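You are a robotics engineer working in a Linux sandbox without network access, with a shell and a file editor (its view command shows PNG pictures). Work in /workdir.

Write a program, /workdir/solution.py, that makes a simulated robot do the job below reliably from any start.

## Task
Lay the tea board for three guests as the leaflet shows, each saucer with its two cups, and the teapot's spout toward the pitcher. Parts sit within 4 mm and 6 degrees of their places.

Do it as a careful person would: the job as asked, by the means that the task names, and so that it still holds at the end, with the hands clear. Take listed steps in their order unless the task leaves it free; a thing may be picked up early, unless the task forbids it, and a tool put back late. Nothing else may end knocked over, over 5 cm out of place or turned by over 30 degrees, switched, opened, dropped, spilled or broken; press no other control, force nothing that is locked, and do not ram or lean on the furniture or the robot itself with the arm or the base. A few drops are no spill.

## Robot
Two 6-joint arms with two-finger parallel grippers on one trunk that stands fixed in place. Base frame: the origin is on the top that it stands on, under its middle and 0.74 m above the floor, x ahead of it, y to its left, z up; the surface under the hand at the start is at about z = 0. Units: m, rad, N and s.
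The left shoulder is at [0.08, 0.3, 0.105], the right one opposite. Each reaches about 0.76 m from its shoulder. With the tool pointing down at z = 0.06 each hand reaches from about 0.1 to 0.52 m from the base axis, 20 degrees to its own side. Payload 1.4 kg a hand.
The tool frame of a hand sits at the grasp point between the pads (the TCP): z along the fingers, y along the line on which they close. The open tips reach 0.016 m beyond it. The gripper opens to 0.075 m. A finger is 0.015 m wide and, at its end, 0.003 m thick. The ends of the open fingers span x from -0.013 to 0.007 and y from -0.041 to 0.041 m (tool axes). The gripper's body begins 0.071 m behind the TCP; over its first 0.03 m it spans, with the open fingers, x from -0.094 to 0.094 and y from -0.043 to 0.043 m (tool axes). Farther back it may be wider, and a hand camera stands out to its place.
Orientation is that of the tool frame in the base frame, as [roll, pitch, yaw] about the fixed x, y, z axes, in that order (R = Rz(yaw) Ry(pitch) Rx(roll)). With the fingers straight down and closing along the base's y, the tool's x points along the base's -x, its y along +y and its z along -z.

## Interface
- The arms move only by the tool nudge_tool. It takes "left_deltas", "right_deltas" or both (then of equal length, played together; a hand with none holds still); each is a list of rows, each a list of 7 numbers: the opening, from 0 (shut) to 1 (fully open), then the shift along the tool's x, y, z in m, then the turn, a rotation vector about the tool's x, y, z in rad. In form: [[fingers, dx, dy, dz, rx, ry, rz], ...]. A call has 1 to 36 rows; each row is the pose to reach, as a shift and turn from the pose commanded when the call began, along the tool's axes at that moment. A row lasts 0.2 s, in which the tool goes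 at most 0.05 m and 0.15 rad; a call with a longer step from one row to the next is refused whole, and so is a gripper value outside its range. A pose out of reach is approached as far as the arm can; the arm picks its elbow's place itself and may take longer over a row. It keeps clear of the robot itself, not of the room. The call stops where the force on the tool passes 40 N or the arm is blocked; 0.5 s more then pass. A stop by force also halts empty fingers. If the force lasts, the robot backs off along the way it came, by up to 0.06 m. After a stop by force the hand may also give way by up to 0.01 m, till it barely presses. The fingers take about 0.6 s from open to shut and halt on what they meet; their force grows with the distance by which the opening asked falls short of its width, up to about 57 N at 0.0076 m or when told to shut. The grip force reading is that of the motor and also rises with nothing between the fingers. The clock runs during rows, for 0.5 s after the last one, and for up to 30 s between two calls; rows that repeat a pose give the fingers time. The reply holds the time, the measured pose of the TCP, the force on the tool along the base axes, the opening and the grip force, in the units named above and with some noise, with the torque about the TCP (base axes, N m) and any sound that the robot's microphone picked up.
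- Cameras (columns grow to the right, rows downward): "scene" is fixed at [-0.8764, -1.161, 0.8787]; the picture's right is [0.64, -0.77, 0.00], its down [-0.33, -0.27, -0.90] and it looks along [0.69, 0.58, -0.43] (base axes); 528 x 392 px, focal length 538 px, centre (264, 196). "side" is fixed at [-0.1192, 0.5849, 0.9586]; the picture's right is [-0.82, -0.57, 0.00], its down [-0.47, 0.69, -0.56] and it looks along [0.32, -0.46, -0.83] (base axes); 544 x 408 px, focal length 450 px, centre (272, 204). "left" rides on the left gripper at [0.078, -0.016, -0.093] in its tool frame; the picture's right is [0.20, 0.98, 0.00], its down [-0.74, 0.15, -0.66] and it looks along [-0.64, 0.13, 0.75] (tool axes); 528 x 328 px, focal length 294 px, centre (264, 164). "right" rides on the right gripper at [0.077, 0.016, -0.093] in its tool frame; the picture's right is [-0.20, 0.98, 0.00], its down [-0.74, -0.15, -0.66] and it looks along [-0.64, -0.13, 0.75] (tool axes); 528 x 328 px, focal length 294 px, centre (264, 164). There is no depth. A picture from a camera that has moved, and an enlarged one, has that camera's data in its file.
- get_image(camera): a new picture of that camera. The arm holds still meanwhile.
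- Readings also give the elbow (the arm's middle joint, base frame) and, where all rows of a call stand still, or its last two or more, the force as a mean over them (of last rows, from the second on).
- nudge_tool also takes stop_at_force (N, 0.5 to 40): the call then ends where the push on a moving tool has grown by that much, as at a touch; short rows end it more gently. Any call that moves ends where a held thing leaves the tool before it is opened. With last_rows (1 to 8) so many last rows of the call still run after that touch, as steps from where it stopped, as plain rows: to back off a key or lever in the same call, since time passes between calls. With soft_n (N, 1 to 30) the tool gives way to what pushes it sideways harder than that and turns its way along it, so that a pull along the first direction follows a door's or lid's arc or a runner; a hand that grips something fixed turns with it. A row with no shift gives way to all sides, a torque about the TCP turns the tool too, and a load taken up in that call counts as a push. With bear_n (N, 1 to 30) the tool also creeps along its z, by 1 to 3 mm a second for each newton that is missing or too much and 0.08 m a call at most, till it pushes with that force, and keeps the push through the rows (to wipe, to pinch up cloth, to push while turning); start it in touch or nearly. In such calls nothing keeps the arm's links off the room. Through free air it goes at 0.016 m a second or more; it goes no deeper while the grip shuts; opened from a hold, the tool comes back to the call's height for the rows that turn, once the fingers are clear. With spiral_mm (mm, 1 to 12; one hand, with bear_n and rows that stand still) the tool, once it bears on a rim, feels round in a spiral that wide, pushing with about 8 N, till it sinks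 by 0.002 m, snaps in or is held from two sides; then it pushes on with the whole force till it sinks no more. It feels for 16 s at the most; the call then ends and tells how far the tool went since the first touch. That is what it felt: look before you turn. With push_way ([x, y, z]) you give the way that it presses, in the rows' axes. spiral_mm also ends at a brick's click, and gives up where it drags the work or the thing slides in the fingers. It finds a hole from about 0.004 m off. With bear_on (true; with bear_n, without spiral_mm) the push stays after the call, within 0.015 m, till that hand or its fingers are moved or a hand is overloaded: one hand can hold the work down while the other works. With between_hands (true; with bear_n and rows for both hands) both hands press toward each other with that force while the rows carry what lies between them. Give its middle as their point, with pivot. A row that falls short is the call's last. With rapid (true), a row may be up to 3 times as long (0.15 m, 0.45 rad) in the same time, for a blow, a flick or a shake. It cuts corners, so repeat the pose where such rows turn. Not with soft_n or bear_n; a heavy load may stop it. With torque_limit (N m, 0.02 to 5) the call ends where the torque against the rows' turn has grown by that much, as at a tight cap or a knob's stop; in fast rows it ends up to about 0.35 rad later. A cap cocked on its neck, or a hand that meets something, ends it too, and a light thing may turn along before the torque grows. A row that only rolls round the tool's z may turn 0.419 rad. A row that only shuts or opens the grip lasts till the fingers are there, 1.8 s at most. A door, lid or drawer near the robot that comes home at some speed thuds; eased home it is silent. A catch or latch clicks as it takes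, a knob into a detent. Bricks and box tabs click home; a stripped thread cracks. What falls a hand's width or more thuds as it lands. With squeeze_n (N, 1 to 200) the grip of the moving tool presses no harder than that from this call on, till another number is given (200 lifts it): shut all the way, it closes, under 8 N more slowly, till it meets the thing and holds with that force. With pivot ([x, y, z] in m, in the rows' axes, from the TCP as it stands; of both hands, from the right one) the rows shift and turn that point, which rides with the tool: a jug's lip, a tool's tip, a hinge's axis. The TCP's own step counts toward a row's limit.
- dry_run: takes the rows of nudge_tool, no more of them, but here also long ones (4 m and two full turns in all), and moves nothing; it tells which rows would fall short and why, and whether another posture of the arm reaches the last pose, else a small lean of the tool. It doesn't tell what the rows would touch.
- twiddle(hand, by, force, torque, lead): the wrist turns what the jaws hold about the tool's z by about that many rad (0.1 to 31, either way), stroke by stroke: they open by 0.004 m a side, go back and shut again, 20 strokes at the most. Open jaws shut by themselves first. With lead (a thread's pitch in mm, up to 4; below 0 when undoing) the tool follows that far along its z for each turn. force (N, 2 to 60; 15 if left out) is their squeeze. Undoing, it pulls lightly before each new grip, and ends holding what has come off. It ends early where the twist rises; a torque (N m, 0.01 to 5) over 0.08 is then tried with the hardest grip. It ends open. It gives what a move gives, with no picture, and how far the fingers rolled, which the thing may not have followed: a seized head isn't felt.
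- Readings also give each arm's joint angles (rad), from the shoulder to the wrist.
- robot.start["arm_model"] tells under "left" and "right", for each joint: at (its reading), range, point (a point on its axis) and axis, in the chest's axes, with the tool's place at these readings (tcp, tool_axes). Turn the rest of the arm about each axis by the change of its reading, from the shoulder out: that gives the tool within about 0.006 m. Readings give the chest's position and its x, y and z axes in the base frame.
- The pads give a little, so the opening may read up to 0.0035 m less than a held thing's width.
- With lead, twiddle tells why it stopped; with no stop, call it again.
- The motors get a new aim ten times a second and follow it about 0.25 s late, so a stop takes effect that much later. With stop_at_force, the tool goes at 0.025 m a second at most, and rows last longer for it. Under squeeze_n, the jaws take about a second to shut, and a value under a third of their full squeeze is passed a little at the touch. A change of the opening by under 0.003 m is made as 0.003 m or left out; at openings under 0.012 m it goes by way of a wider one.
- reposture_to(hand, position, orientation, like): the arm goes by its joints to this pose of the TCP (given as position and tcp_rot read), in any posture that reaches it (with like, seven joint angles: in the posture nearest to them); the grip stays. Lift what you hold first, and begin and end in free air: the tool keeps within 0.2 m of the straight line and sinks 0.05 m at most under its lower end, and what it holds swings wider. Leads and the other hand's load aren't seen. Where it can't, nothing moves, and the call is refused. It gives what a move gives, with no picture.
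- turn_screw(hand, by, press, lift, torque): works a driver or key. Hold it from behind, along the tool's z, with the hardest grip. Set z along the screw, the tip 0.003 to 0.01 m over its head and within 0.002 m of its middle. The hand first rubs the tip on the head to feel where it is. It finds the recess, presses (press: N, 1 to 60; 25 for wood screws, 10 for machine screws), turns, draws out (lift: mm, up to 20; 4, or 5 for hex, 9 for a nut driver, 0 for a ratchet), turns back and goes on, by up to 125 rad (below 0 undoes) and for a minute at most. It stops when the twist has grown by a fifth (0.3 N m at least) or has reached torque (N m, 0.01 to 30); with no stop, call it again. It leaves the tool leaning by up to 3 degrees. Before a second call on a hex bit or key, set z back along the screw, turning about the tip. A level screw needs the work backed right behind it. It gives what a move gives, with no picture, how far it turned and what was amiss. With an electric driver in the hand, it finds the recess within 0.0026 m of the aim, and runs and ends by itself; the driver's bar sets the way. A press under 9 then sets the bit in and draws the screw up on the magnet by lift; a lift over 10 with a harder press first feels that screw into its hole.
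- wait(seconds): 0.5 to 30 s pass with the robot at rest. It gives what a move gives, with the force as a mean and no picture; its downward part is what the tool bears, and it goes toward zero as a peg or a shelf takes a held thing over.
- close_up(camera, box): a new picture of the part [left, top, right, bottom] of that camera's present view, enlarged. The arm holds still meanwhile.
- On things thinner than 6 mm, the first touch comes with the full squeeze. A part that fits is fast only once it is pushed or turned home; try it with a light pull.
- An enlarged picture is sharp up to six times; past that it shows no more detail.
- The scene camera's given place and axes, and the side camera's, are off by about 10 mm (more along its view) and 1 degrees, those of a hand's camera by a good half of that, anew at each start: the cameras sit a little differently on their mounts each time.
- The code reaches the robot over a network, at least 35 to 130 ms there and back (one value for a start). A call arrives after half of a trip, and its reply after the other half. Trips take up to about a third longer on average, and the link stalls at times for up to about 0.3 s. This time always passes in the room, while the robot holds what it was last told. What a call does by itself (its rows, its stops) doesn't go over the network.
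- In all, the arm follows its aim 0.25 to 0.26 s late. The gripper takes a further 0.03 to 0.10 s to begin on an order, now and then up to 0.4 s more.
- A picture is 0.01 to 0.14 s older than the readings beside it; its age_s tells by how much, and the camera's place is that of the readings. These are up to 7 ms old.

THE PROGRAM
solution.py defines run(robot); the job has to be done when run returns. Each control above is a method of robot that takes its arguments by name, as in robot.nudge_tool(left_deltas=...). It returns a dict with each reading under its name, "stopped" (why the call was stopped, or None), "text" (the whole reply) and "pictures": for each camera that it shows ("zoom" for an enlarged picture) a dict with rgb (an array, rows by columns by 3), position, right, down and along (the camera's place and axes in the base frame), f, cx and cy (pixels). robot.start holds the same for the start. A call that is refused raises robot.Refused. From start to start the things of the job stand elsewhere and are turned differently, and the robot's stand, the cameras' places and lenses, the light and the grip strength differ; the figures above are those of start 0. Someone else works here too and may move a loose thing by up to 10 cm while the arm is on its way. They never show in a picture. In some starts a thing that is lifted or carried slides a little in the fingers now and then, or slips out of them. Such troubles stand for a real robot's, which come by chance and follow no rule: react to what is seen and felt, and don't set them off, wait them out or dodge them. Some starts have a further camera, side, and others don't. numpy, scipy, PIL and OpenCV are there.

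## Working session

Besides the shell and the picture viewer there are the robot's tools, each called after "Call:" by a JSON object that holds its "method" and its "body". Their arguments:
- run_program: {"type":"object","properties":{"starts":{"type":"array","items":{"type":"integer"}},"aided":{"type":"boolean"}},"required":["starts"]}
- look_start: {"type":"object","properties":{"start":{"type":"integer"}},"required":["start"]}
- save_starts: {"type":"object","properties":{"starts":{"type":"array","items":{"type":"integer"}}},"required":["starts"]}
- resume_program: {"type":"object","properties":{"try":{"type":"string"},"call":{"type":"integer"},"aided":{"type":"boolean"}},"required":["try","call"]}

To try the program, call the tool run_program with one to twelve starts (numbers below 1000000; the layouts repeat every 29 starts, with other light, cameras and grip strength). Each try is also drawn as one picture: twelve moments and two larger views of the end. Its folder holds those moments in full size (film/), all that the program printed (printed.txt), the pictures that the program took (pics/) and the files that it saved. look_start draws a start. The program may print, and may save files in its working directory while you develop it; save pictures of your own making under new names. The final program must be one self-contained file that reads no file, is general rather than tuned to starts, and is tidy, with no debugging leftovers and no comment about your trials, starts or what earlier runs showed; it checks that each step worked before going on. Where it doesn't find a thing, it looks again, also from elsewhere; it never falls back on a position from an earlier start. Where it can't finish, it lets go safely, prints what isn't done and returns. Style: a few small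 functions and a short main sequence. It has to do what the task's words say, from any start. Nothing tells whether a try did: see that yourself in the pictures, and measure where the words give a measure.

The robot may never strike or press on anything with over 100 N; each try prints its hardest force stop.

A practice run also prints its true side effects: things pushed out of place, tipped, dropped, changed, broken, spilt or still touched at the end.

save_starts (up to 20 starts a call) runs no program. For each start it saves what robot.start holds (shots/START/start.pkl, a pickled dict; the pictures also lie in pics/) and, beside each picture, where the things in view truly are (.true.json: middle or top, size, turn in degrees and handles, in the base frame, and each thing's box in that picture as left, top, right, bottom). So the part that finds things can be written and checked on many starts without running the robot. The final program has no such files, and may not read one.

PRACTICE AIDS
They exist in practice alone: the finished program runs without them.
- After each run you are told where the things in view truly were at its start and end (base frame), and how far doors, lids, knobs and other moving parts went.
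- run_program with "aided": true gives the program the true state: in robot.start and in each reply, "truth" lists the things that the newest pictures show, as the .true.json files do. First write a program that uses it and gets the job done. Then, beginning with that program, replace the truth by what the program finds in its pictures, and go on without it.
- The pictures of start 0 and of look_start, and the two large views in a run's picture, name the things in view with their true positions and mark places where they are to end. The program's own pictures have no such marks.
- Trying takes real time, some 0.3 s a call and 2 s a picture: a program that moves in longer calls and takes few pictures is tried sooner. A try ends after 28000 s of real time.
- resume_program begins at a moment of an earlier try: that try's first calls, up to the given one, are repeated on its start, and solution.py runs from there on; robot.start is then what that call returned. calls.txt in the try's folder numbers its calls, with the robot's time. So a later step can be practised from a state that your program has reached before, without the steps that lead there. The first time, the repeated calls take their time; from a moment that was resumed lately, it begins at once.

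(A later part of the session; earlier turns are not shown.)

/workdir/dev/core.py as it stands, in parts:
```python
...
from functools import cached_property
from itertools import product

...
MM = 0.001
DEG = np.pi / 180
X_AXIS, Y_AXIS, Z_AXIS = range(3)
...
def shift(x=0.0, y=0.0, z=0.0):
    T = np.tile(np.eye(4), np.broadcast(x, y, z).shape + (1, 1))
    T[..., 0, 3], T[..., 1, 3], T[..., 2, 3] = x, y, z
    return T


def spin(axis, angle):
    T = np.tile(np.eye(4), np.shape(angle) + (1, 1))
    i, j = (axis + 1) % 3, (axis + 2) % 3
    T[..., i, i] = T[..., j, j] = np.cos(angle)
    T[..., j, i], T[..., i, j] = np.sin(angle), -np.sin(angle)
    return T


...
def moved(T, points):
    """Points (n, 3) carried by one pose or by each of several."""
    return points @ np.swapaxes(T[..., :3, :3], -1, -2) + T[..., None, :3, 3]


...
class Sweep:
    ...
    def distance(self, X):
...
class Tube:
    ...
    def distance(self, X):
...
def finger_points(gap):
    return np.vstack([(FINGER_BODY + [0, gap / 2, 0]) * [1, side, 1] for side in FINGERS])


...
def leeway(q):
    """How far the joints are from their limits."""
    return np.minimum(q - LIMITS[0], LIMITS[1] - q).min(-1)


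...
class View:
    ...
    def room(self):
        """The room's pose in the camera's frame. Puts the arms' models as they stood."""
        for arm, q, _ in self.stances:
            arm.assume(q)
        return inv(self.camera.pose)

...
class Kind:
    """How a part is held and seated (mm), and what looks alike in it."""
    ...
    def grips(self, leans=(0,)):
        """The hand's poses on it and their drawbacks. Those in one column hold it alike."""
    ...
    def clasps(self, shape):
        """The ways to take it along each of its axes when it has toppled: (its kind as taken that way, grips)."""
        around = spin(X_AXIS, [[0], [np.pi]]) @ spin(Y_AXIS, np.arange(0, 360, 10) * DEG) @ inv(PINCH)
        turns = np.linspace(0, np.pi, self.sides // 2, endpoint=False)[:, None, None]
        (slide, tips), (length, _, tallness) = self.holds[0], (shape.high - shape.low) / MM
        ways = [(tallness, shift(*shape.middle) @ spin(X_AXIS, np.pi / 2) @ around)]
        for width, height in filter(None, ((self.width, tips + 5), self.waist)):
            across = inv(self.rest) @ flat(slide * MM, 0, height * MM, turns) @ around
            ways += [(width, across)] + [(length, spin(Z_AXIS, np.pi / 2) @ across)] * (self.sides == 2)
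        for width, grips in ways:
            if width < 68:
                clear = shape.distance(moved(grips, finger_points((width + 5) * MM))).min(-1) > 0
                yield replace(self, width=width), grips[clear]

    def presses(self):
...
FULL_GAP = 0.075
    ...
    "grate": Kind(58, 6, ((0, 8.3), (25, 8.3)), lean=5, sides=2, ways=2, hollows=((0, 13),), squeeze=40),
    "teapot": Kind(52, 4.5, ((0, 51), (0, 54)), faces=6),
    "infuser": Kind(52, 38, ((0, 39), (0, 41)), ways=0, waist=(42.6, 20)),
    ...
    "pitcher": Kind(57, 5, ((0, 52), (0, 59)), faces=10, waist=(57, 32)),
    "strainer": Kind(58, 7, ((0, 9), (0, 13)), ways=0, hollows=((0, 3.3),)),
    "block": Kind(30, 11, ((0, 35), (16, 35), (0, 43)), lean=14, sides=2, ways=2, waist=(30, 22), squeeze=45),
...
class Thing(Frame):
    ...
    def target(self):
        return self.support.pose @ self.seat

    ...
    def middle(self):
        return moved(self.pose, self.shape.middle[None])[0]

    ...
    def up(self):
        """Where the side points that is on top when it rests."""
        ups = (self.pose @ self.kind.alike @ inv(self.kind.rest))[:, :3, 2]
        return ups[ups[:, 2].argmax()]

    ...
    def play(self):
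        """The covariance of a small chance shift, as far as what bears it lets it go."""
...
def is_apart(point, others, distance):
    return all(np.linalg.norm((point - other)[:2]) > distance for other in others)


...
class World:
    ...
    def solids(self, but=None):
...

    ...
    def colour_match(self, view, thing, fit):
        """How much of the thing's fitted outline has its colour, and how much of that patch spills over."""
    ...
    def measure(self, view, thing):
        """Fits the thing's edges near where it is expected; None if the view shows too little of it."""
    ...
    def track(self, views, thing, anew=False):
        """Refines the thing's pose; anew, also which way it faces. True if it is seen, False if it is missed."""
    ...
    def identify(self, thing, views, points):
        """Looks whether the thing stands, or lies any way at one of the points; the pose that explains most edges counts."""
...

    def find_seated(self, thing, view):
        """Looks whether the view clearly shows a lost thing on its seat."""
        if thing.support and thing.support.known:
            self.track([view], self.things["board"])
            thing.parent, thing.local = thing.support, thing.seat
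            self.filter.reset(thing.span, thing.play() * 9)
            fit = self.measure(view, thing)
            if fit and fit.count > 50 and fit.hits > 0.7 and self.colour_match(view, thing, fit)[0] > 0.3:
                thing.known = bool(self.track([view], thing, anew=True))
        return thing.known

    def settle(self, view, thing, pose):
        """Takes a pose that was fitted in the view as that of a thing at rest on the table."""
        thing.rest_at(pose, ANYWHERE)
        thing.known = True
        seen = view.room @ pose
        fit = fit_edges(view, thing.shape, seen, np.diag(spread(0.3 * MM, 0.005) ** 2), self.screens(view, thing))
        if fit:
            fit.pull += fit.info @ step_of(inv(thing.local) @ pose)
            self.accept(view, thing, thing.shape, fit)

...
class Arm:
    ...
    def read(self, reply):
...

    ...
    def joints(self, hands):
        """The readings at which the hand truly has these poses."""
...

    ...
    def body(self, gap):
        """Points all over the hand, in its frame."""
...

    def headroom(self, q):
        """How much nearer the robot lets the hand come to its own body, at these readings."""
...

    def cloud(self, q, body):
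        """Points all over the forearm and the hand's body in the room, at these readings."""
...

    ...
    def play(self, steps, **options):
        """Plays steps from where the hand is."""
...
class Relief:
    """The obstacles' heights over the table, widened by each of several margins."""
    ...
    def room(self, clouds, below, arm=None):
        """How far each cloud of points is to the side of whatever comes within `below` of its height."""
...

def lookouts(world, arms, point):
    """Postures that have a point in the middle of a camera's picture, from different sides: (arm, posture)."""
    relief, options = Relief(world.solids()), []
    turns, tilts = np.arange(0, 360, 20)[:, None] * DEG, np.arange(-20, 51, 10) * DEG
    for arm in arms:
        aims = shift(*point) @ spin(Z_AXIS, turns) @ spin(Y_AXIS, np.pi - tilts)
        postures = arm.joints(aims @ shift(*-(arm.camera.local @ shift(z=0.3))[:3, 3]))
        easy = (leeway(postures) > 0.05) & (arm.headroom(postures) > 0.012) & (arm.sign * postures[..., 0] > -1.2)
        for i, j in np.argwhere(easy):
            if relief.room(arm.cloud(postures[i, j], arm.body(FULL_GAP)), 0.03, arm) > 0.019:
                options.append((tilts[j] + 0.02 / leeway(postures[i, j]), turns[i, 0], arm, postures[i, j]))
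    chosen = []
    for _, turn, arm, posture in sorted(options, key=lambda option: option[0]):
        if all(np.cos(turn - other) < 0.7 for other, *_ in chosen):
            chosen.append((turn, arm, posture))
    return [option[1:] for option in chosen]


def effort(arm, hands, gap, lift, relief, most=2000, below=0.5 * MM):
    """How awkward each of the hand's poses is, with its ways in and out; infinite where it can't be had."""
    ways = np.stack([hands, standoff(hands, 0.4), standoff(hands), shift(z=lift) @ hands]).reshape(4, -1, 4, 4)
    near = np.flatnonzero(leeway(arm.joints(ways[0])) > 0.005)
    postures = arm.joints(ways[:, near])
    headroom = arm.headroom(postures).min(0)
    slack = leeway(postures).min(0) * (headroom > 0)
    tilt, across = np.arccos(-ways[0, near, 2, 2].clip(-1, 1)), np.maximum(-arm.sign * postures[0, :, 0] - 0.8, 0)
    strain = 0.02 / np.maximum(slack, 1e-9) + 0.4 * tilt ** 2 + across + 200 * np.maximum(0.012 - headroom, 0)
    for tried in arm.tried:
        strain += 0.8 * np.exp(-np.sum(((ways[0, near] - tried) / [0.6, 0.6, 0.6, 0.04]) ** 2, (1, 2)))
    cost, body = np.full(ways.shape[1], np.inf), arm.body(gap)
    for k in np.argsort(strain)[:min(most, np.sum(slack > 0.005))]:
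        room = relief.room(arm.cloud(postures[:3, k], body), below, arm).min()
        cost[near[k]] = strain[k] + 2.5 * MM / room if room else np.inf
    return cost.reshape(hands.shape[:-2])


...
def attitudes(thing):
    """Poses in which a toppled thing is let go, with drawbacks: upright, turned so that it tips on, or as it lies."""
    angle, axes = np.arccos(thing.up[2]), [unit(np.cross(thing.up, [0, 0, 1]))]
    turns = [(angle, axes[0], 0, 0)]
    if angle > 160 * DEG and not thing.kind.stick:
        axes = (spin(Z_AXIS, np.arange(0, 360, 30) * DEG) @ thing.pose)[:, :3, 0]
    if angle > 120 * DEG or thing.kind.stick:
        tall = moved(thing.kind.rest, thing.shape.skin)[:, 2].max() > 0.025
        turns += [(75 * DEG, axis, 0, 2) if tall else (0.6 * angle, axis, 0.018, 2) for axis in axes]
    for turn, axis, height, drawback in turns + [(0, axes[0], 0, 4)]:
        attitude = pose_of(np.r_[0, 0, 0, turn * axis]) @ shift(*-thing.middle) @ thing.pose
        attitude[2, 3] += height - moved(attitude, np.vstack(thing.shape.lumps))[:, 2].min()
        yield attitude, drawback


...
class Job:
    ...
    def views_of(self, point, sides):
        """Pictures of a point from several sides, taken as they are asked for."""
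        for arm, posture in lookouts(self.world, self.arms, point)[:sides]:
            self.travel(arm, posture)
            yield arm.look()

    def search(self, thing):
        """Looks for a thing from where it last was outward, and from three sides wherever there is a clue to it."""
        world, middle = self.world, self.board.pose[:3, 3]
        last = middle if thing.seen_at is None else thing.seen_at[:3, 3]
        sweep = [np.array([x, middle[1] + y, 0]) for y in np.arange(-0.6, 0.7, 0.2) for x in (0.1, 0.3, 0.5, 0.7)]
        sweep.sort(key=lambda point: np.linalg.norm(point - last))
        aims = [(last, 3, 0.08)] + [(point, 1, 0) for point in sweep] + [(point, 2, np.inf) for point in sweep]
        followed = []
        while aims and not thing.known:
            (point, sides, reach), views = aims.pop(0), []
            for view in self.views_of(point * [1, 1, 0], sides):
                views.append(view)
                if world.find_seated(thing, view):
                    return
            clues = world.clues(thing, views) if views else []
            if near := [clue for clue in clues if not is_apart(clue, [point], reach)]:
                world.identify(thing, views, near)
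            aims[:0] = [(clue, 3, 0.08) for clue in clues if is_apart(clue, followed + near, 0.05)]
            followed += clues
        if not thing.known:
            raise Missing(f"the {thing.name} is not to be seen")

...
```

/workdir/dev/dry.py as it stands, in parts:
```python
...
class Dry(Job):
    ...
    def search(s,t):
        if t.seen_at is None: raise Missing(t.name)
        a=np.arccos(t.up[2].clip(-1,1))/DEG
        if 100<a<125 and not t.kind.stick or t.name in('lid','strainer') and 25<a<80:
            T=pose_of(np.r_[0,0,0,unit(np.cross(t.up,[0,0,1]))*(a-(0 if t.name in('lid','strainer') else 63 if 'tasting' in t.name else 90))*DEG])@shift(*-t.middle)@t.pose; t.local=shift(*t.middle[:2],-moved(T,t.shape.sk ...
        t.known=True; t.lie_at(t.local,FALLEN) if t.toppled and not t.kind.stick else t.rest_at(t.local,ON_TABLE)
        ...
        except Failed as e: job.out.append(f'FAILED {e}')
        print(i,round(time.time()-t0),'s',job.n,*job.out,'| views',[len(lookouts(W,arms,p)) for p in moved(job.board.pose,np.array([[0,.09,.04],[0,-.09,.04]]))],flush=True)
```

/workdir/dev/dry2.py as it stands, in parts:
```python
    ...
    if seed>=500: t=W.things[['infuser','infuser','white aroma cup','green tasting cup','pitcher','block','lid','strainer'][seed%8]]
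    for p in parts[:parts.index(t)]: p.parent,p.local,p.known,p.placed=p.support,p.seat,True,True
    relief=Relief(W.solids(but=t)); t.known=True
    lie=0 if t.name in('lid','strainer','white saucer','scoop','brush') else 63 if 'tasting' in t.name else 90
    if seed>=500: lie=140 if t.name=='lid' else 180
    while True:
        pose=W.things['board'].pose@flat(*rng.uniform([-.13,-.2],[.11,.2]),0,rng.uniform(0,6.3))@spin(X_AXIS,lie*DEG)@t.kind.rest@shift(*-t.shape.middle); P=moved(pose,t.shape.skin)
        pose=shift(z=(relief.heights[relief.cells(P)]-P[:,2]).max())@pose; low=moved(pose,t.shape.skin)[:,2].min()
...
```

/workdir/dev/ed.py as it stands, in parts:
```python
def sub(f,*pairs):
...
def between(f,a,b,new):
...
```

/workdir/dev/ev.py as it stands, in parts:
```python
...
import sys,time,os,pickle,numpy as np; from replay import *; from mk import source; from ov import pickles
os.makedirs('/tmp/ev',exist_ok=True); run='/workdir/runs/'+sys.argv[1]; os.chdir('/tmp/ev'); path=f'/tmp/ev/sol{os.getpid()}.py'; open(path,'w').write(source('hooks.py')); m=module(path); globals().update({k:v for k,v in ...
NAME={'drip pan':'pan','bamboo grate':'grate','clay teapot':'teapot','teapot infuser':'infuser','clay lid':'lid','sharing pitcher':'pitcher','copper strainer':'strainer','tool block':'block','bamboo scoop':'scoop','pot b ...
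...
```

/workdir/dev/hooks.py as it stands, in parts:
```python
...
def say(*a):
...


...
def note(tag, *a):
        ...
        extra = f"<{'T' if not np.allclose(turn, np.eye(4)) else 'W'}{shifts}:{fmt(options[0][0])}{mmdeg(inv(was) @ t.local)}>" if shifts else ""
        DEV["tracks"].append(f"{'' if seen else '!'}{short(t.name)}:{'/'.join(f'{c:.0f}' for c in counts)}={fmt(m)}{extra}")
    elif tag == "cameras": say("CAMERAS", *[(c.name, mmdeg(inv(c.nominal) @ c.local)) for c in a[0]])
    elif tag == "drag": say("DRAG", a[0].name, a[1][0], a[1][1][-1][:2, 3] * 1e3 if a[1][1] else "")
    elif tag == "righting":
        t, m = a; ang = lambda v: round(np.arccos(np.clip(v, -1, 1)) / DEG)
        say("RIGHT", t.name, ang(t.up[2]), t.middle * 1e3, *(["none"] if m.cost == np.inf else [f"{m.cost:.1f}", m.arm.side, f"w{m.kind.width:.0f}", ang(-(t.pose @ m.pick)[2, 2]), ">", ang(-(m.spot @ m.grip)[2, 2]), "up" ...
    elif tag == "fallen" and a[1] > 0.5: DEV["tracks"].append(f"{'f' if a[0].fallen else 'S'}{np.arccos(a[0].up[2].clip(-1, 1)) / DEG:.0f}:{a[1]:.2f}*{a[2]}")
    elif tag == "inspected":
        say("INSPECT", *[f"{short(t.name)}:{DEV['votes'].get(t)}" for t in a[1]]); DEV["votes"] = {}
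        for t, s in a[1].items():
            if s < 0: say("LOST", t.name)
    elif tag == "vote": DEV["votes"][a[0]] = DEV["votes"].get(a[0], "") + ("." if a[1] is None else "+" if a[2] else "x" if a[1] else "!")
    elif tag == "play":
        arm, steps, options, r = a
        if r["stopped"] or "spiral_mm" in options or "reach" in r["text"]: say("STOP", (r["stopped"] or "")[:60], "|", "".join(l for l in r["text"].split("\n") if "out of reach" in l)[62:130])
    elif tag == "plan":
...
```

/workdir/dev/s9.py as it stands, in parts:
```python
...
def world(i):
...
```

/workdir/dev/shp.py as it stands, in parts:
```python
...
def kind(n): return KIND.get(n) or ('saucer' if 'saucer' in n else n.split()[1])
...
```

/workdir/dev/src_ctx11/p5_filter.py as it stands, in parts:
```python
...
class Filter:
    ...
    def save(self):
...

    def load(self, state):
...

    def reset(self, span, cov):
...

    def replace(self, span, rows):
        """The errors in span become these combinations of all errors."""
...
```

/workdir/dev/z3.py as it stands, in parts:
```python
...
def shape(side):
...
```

```bash
cd /workdir/dev; export OMP_NUM_THREADS=1 OPENBLAS_NUM_THREADS=1; cat > e1.py <<'EOF'
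from ed import *
sub('p6','Kind(58, 7, ((0, 9), (0, 13))','Kind(58, 7, ((0, 11.5), (0, 13.5))',
'((0, 51), (0, 54)), faces=6)','((0, 51), (0, 54)), faces=6, waist=(43, -2))',
'''                clear = shape.distance(moved(grips, finger_points((width + 5) * MM))).min(-1) > 0
                yield replace(self, width=width), grips[clear]
''','''                kind = replace(self, width=width, squeeze=40)
                fingers = np.vstack([finger_points(gap) for gap in ((width + 5) * MM, kind.open_gap)])
                yield kind, grips[shape.distance(moved(grips, fingers)).min(-1) > 0]
''')
between('p6','    def find_seated','    def settle','''    def find_seated(self, thing, views):
        """Looks whether all of the views show a lost thing on its seat."""
        for view in views:
            self.track([view], self.things["board"])
        start = self.filter.save()
        thing.parent, thing.local = thing.support, thing.seat
        self.filter.reset(thing.span, thing.play() * 9)
        seen = self.track(views, thing, anew=True)
        fits = [(view, fit) for view in views if (fit := self.measure(view, thing)) and fit.count > 40]
        note("seated", thing, seen, [(fit.count, fit.hits, self.colour_match(view, thing, fit)[0]) for view, fit in fits])
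        if seen and len(fits) > 1 and all(fit.hits > 0.6 and self.colour_match(view, thing, fit)[0] > 0.25 for view, fit in fits):
            thing.known = True
        else:
            self.filter.load(start)

''')
between('p8','def lookouts','def effort','''def lookouts(world, arms, point):
    """Postures that have a point in a camera's picture, best in its middle, from different sides: (arm, posture)."""
    relief, options = Relief(world.solids()), []
    turns, tilts = np.arange(0, 360, 20)[:, None] * DEG, np.arange(-20, 51, 10) * DEG
    aims = shift(*point) @ spin(Z_AXIS, turns) @ spin(Y_AXIS, np.pi - tilts)
    for arm, (right, down) in product(arms, ((0, 0), (-0.14, -0.06), (0.14, -0.06), (0, -0.1))):
        postures = arm.joints(aims @ shift(*-(arm.camera.local @ shift(right, down, 0.3))[:3, 3]))
        easy = (leeway(postures) > 0.05) & (arm.headroom(postures) > 0.012) & (arm.sign * postures[..., 0] > -1.2)
        for i, j in np.argwhere(easy):
            drawback = tilts[j] + 0.02 / leeway(postures[i, j]) + 10 * np.hypot(right, down)
            options.append((drawback, turns[i, 0], arm, postures[i, j]))
    chosen = []
    for _, turn, arm, posture in sorted(options, key=lambda option: option[0]):
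        if all(np.cos(turn - other) < 0.7 for other in chosen):
            if relief.room(arm.cloud(posture, arm.body(FULL_GAP)), 0.03, arm) > 0.019:
                chosen.append(turn)
                yield arm, posture


''')
sub('p1','from itertools import product','from itertools import islice, product')
sub('p9','lookouts(self.world, self.arms, point)[:sides]','islice(lookouts(self.world, self.arms, point), sides)')
between('p9','        aims = [(last, 3','        if not thing.known:\n            raise Missing','''        aims = [(last, 3, 0.08, [])] + [(point, 1, 0, []) for point in sweep] + [(point, 2, np.inf, []) for point in sweep]
        followed = []
        while aims and not thing.known:
            point, sides, reach, earlier = aims.pop(0)
            views = [*self.views_of(point * [1, 1, 0], sides), *earlier][:sides]
            if thing.support and thing.support.known and not is_apart(point, [thing.target[:3, 3]], min(reach, 0.1)):
                world.find_seated(thing, views)
            clues = world.clues(thing, views) if views and not thing.known else []
            if near := [clue for clue in clues if not is_apart(clue, [point], reach)]:
                world.identify(thing, views, near)
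            aims[:0] = [(clue, 3, 0.08, views) for clue in clues if is_apart(clue, followed + near, 0.05)]
            followed += clues
''')
sub('p8','''    if angle > 120 * DEG or thing.kind.stick:''','''    if angle > 100 * DEG or thing.kind.stick:''',
'''        attitude[2, 3] += height - moved(attitude, np.vstack(thing.shape.lumps))[:, 2].min()
        yield attitude, drawback
''','''        attitude[2, 3] += height - moved(attitude, np.vstack(thing.shape.lumps))[:, 2].min()
        yield attitude, drawback + 50 * moved(attitude, thing.shape.middle[None])[0, 2]
''')
s=open('dry.py').read()
s=s.replace("len(lookouts(W,arms,p))","len(list(lookouts(W,arms,p)))")
s=s.replace("""        if 100<a<125 and not t.kind.stick or""","""        if t.name=='teapot':
            to=0 if a<36 else 51 if a<85 else 113 if a<140 else 180; u=t.pose[2,:3]; roll=np.arctan2(u[1],u[0]); roll=np.clip(abs(roll),1.1,2.0)*np.sign(roll)
            T=spin(Y_AXIS,-to*DEG)@spin(Z_AXIS,-roll); T=spin(Z_AXIS,np.arctan2(*t.up[1::-1])+np.pi)@T; t.local=shift(*t.pose[:2,3],-moved(T,t.shape.skin)[:,2].min())@T; s.out.append(f'[{a:.0f}>{to}]')
        elif 100<a<125 and not t.kind.stick or""")
open('dry.py','w').write(s)
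s=open('dry2.py').read()
s=s.replace("""    for p in parts[:parts.index(t)]: p.parent,p.local,p.known,p.placed=p.support,p.seat,True,True
    relief=Relief(W.solids(but=t)); t.known=True
    lie""","""    if seed>=600: t=W.things['teapot']
    for p in parts[:parts.index(t)]: p.parent,p.local,p.known,p.placed=p.support,p.seat,True,True
    relief=Relief(W.solids(but=t)); t.known=True
    lie""").replace("""    while True:
        pose=W""","""    if seed>=600: lie=[180,113,51][seed%3]
    while True:
        pose=W""")
open('dry2.py','w').write(s)
s=open('hooks.py').read()
s=s.replace("""    elif tag == "inspected":""","""    elif tag == "seated": say("seated?", a[0].name, a[1], *[f"{c}/{h:.2f}/{f:.2f}" for c, h, f in a[2]])
    elif tag == "inspected":""")
open('hooks.py','w').write(s)
EOF
python e1.py; python mk.py; grep -n "def save" -A14 src/p5_filter.py; (timeout 400 python dry2.py 600:606 > o1.txt 2>&1 &); timeout 400 python dry2.py 606:612 > o2.txt 2>&1; sleep 15; cat o1.txt o2.txt | cut -c1-300
```

```text
14:    def save(self):
15-        return self.cov.copy(), [dict(vars(member)) for member in self.members]
16-
17-    def load(self, state):
18-        self.cov = state[0].copy()
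19-        for member, saved in zip(self.members, state[1]):
20-            vars(member).update(saved)
21-
22-    def reset(self, span, cov):
23-        self.cov[span], self.cov[:, span] = 0, 0
24-        self.cov[span, span] = cov
25-
26-    def replace(self, span, rows):
27-        """The errors in span become these combinations of all errors."""
28-        self.cov[span] = rows @ self.cov
600 [ -70.2 -169.7   56.1] teapot 14 s R-teapot>r4.6/-40,34 [105>113] R-teapot>r5.3/-13,63 [38>51] R-teapot>r6.9/29,29 [51>51] R-teapot>l3.4/50,0 [0>0] teapot:l1.8/20,20
601 [ 86.5 -75.6  60.5] teapot 8 s R-teapot>l6.7/-7,-7 [113>113] R-teapot>l5.9/-10,-10 [38>51] R-teapot>l8.2/50,50 [51>51] R-teapot>r2.1/-41,10 [0>0] teapot:l2.2/50,50
602 [ 83.2 129.3  61.1] teapot 4 s R-teapot>l2.1/41,-10 [0>0] teapot>l2.8/-35,-35 teapot:l1.9/50,50
603 [ -38.6 -128.    55.7] teapot 14 s R-teapot>l4.5/-40,35 [105>113] R-teapot>r4.9/-33,42 [38>51] R-teapot>r6.8/29,29 [51>51] R-teapot>l2.3/41,-10 [0>0] teapot:l1.5/-15,-15
604 [-128.3 -196.4   35.6] teapot 8 s R-teapot>r6.9/17,17 [113>113] R-teapot>r5.4/-14,63 [38>51] R-teapot>r7.4/30,30 [51>51] R-teapot>l2.4/51,0 [0>0] teapot:l1.4/20,20
605 [-57.5 -85.5  61.3] teapot 4 s R-teapot>r8.3/33,33 [51>51] R-teapot>r2.1/-41,10 [0>0] teapot:r1.3/20,20
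606 [  36.1 -130.7   55.6] teapot 13 s R-teapot>r4.6/60,-14 [105>113] R-teapot>r5.4/-14,63 [38>51] R-teapot>r7.3/30,30 [51>51] R-teapot>l2.3/51,0 [0>0] teapot:l1.6/15,15
607 [-65.3 -62.2  60.8] teapot 6 s R-teapot>r5.7/-14,63 [38>51] R-teapot>r7.5/30,30 [51>51] R-teapot>l2.6/51,0 [0>0] teapot:l1.6/30,30
608 [  62.  -105.2   60.8] teapot 4 s R-teapot>r7.5/30,30 [51>51] R-teapot>l2.4/41,-10 [0>0] teapot:l1.5/-20,-20
609 [-94.   35.   56.1] teapot 19 s R-teapot>l4.6/-40,34 [105>113] R-teapot>l6.5/17,17 [113>113] R-teapot>l6.5/-7,-7 [113>113] R-teapot>l6.5/3,3 [113>113] R-teapot>l5.8/0,0 [38>51] R-teapot>r4.0/40,-10 [0>0] teapot:r1.4/25,25
610 [-92.9  67.6  61.3] teapot 6 s R-teapot>r5.8/0,0 [38>51] R-teapot>r8.0/40,40 [51>51] R-teapot>l2.2/-41,10 [0>0] teapot:l2.5/-35,-35
611 [ 63.7 -71.6  60.8] teapot 3 s R-teapot>r2.2/-41,10 [0>0] teapot:r1.7/40,40
```

```bash
cd /workdir/dev; ls; wc -l src/*
```

```text
a.png
a0.png
a1.png
a2.png
a3.png
b.png
base.py
body.pkl
bun2.pkl
bun2.py
bun3.py
bun4.py
bundle.pkl
bundle.py
c.png
cams.pkl
col0.pkl
col1.pkl
core.py
d1.py
d2.py
d3.py
d4.py
d5.py
d6.py
data.py
dbg.py
dbg45.py
dd.py
dry.py
dry2.py
e1.py
e2.py
e3.py
e4.py
e9.py
ed.py
ev.py
f1.pkl
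f2.pkl
fg.py
fit.py
fv.py
geo.py
gs.py
hooks.py
init.pkl
kin.py
kin2.py
kin3.py
kinerr.pkl
lg.sh
m1.py
mk.py
mont.py
o1.txt
o2.txt
ov.py
poses
probe_body.py
probe_drop.py
probe_env.py
probe_scan.py
probe_self.py
probe_self2.py
probe_servo.py
probe_zoom.py
rb.py
rb2.py
rb3.py
rb4.py
rb5.py
rb6.py
rb7.py
replay.py
rg.sh
rp.py
s1.py
s10.py
s2.py
s3.py
s4.py
s5.py
s6.py
s7.py
s8.py
s9.py
scene0.png
scene18.png
scene27.png
scene9.png
selfb.pkl
shp.py
sol_keep.py
src
src_ctx10
src_ctx11
src_ctx5
src_ctx6
src_ctx7
src_ctx8
src_ctx9
t1.py
t10.py
t11.py
t12.py
t13.py
t14.py
t2.py
t3.py
t4.py
t5.py
t6.py
t7.py
t8.py
t9.py
tab.py
top.py
tr.py
u1.py
u2.py
u3.py
v1.py
v2.py
z1.py
z2.py
z3.py
zv.py
   103 src/p1_math.py
   213 src/p2_shapes.py
    87 src/p2b_models.py
    42 src/p3_kin.py
   181 src/p4_vision.py
   134 src/p5_filter.py
   559 src/p6_world.py
   166 src/p7_arm.py
   286 src/p8_plan.py
   322 src/p9_job.py
  2093 total
!! run_program runs ALL (up to 12) starts concurrently; limit = my 2 CPUs / 4 GB. Use 8-10 starts per call.
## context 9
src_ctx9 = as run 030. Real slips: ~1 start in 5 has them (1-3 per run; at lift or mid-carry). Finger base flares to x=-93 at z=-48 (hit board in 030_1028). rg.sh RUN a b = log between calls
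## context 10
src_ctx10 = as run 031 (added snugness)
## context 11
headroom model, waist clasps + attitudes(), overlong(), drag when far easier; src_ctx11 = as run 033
```

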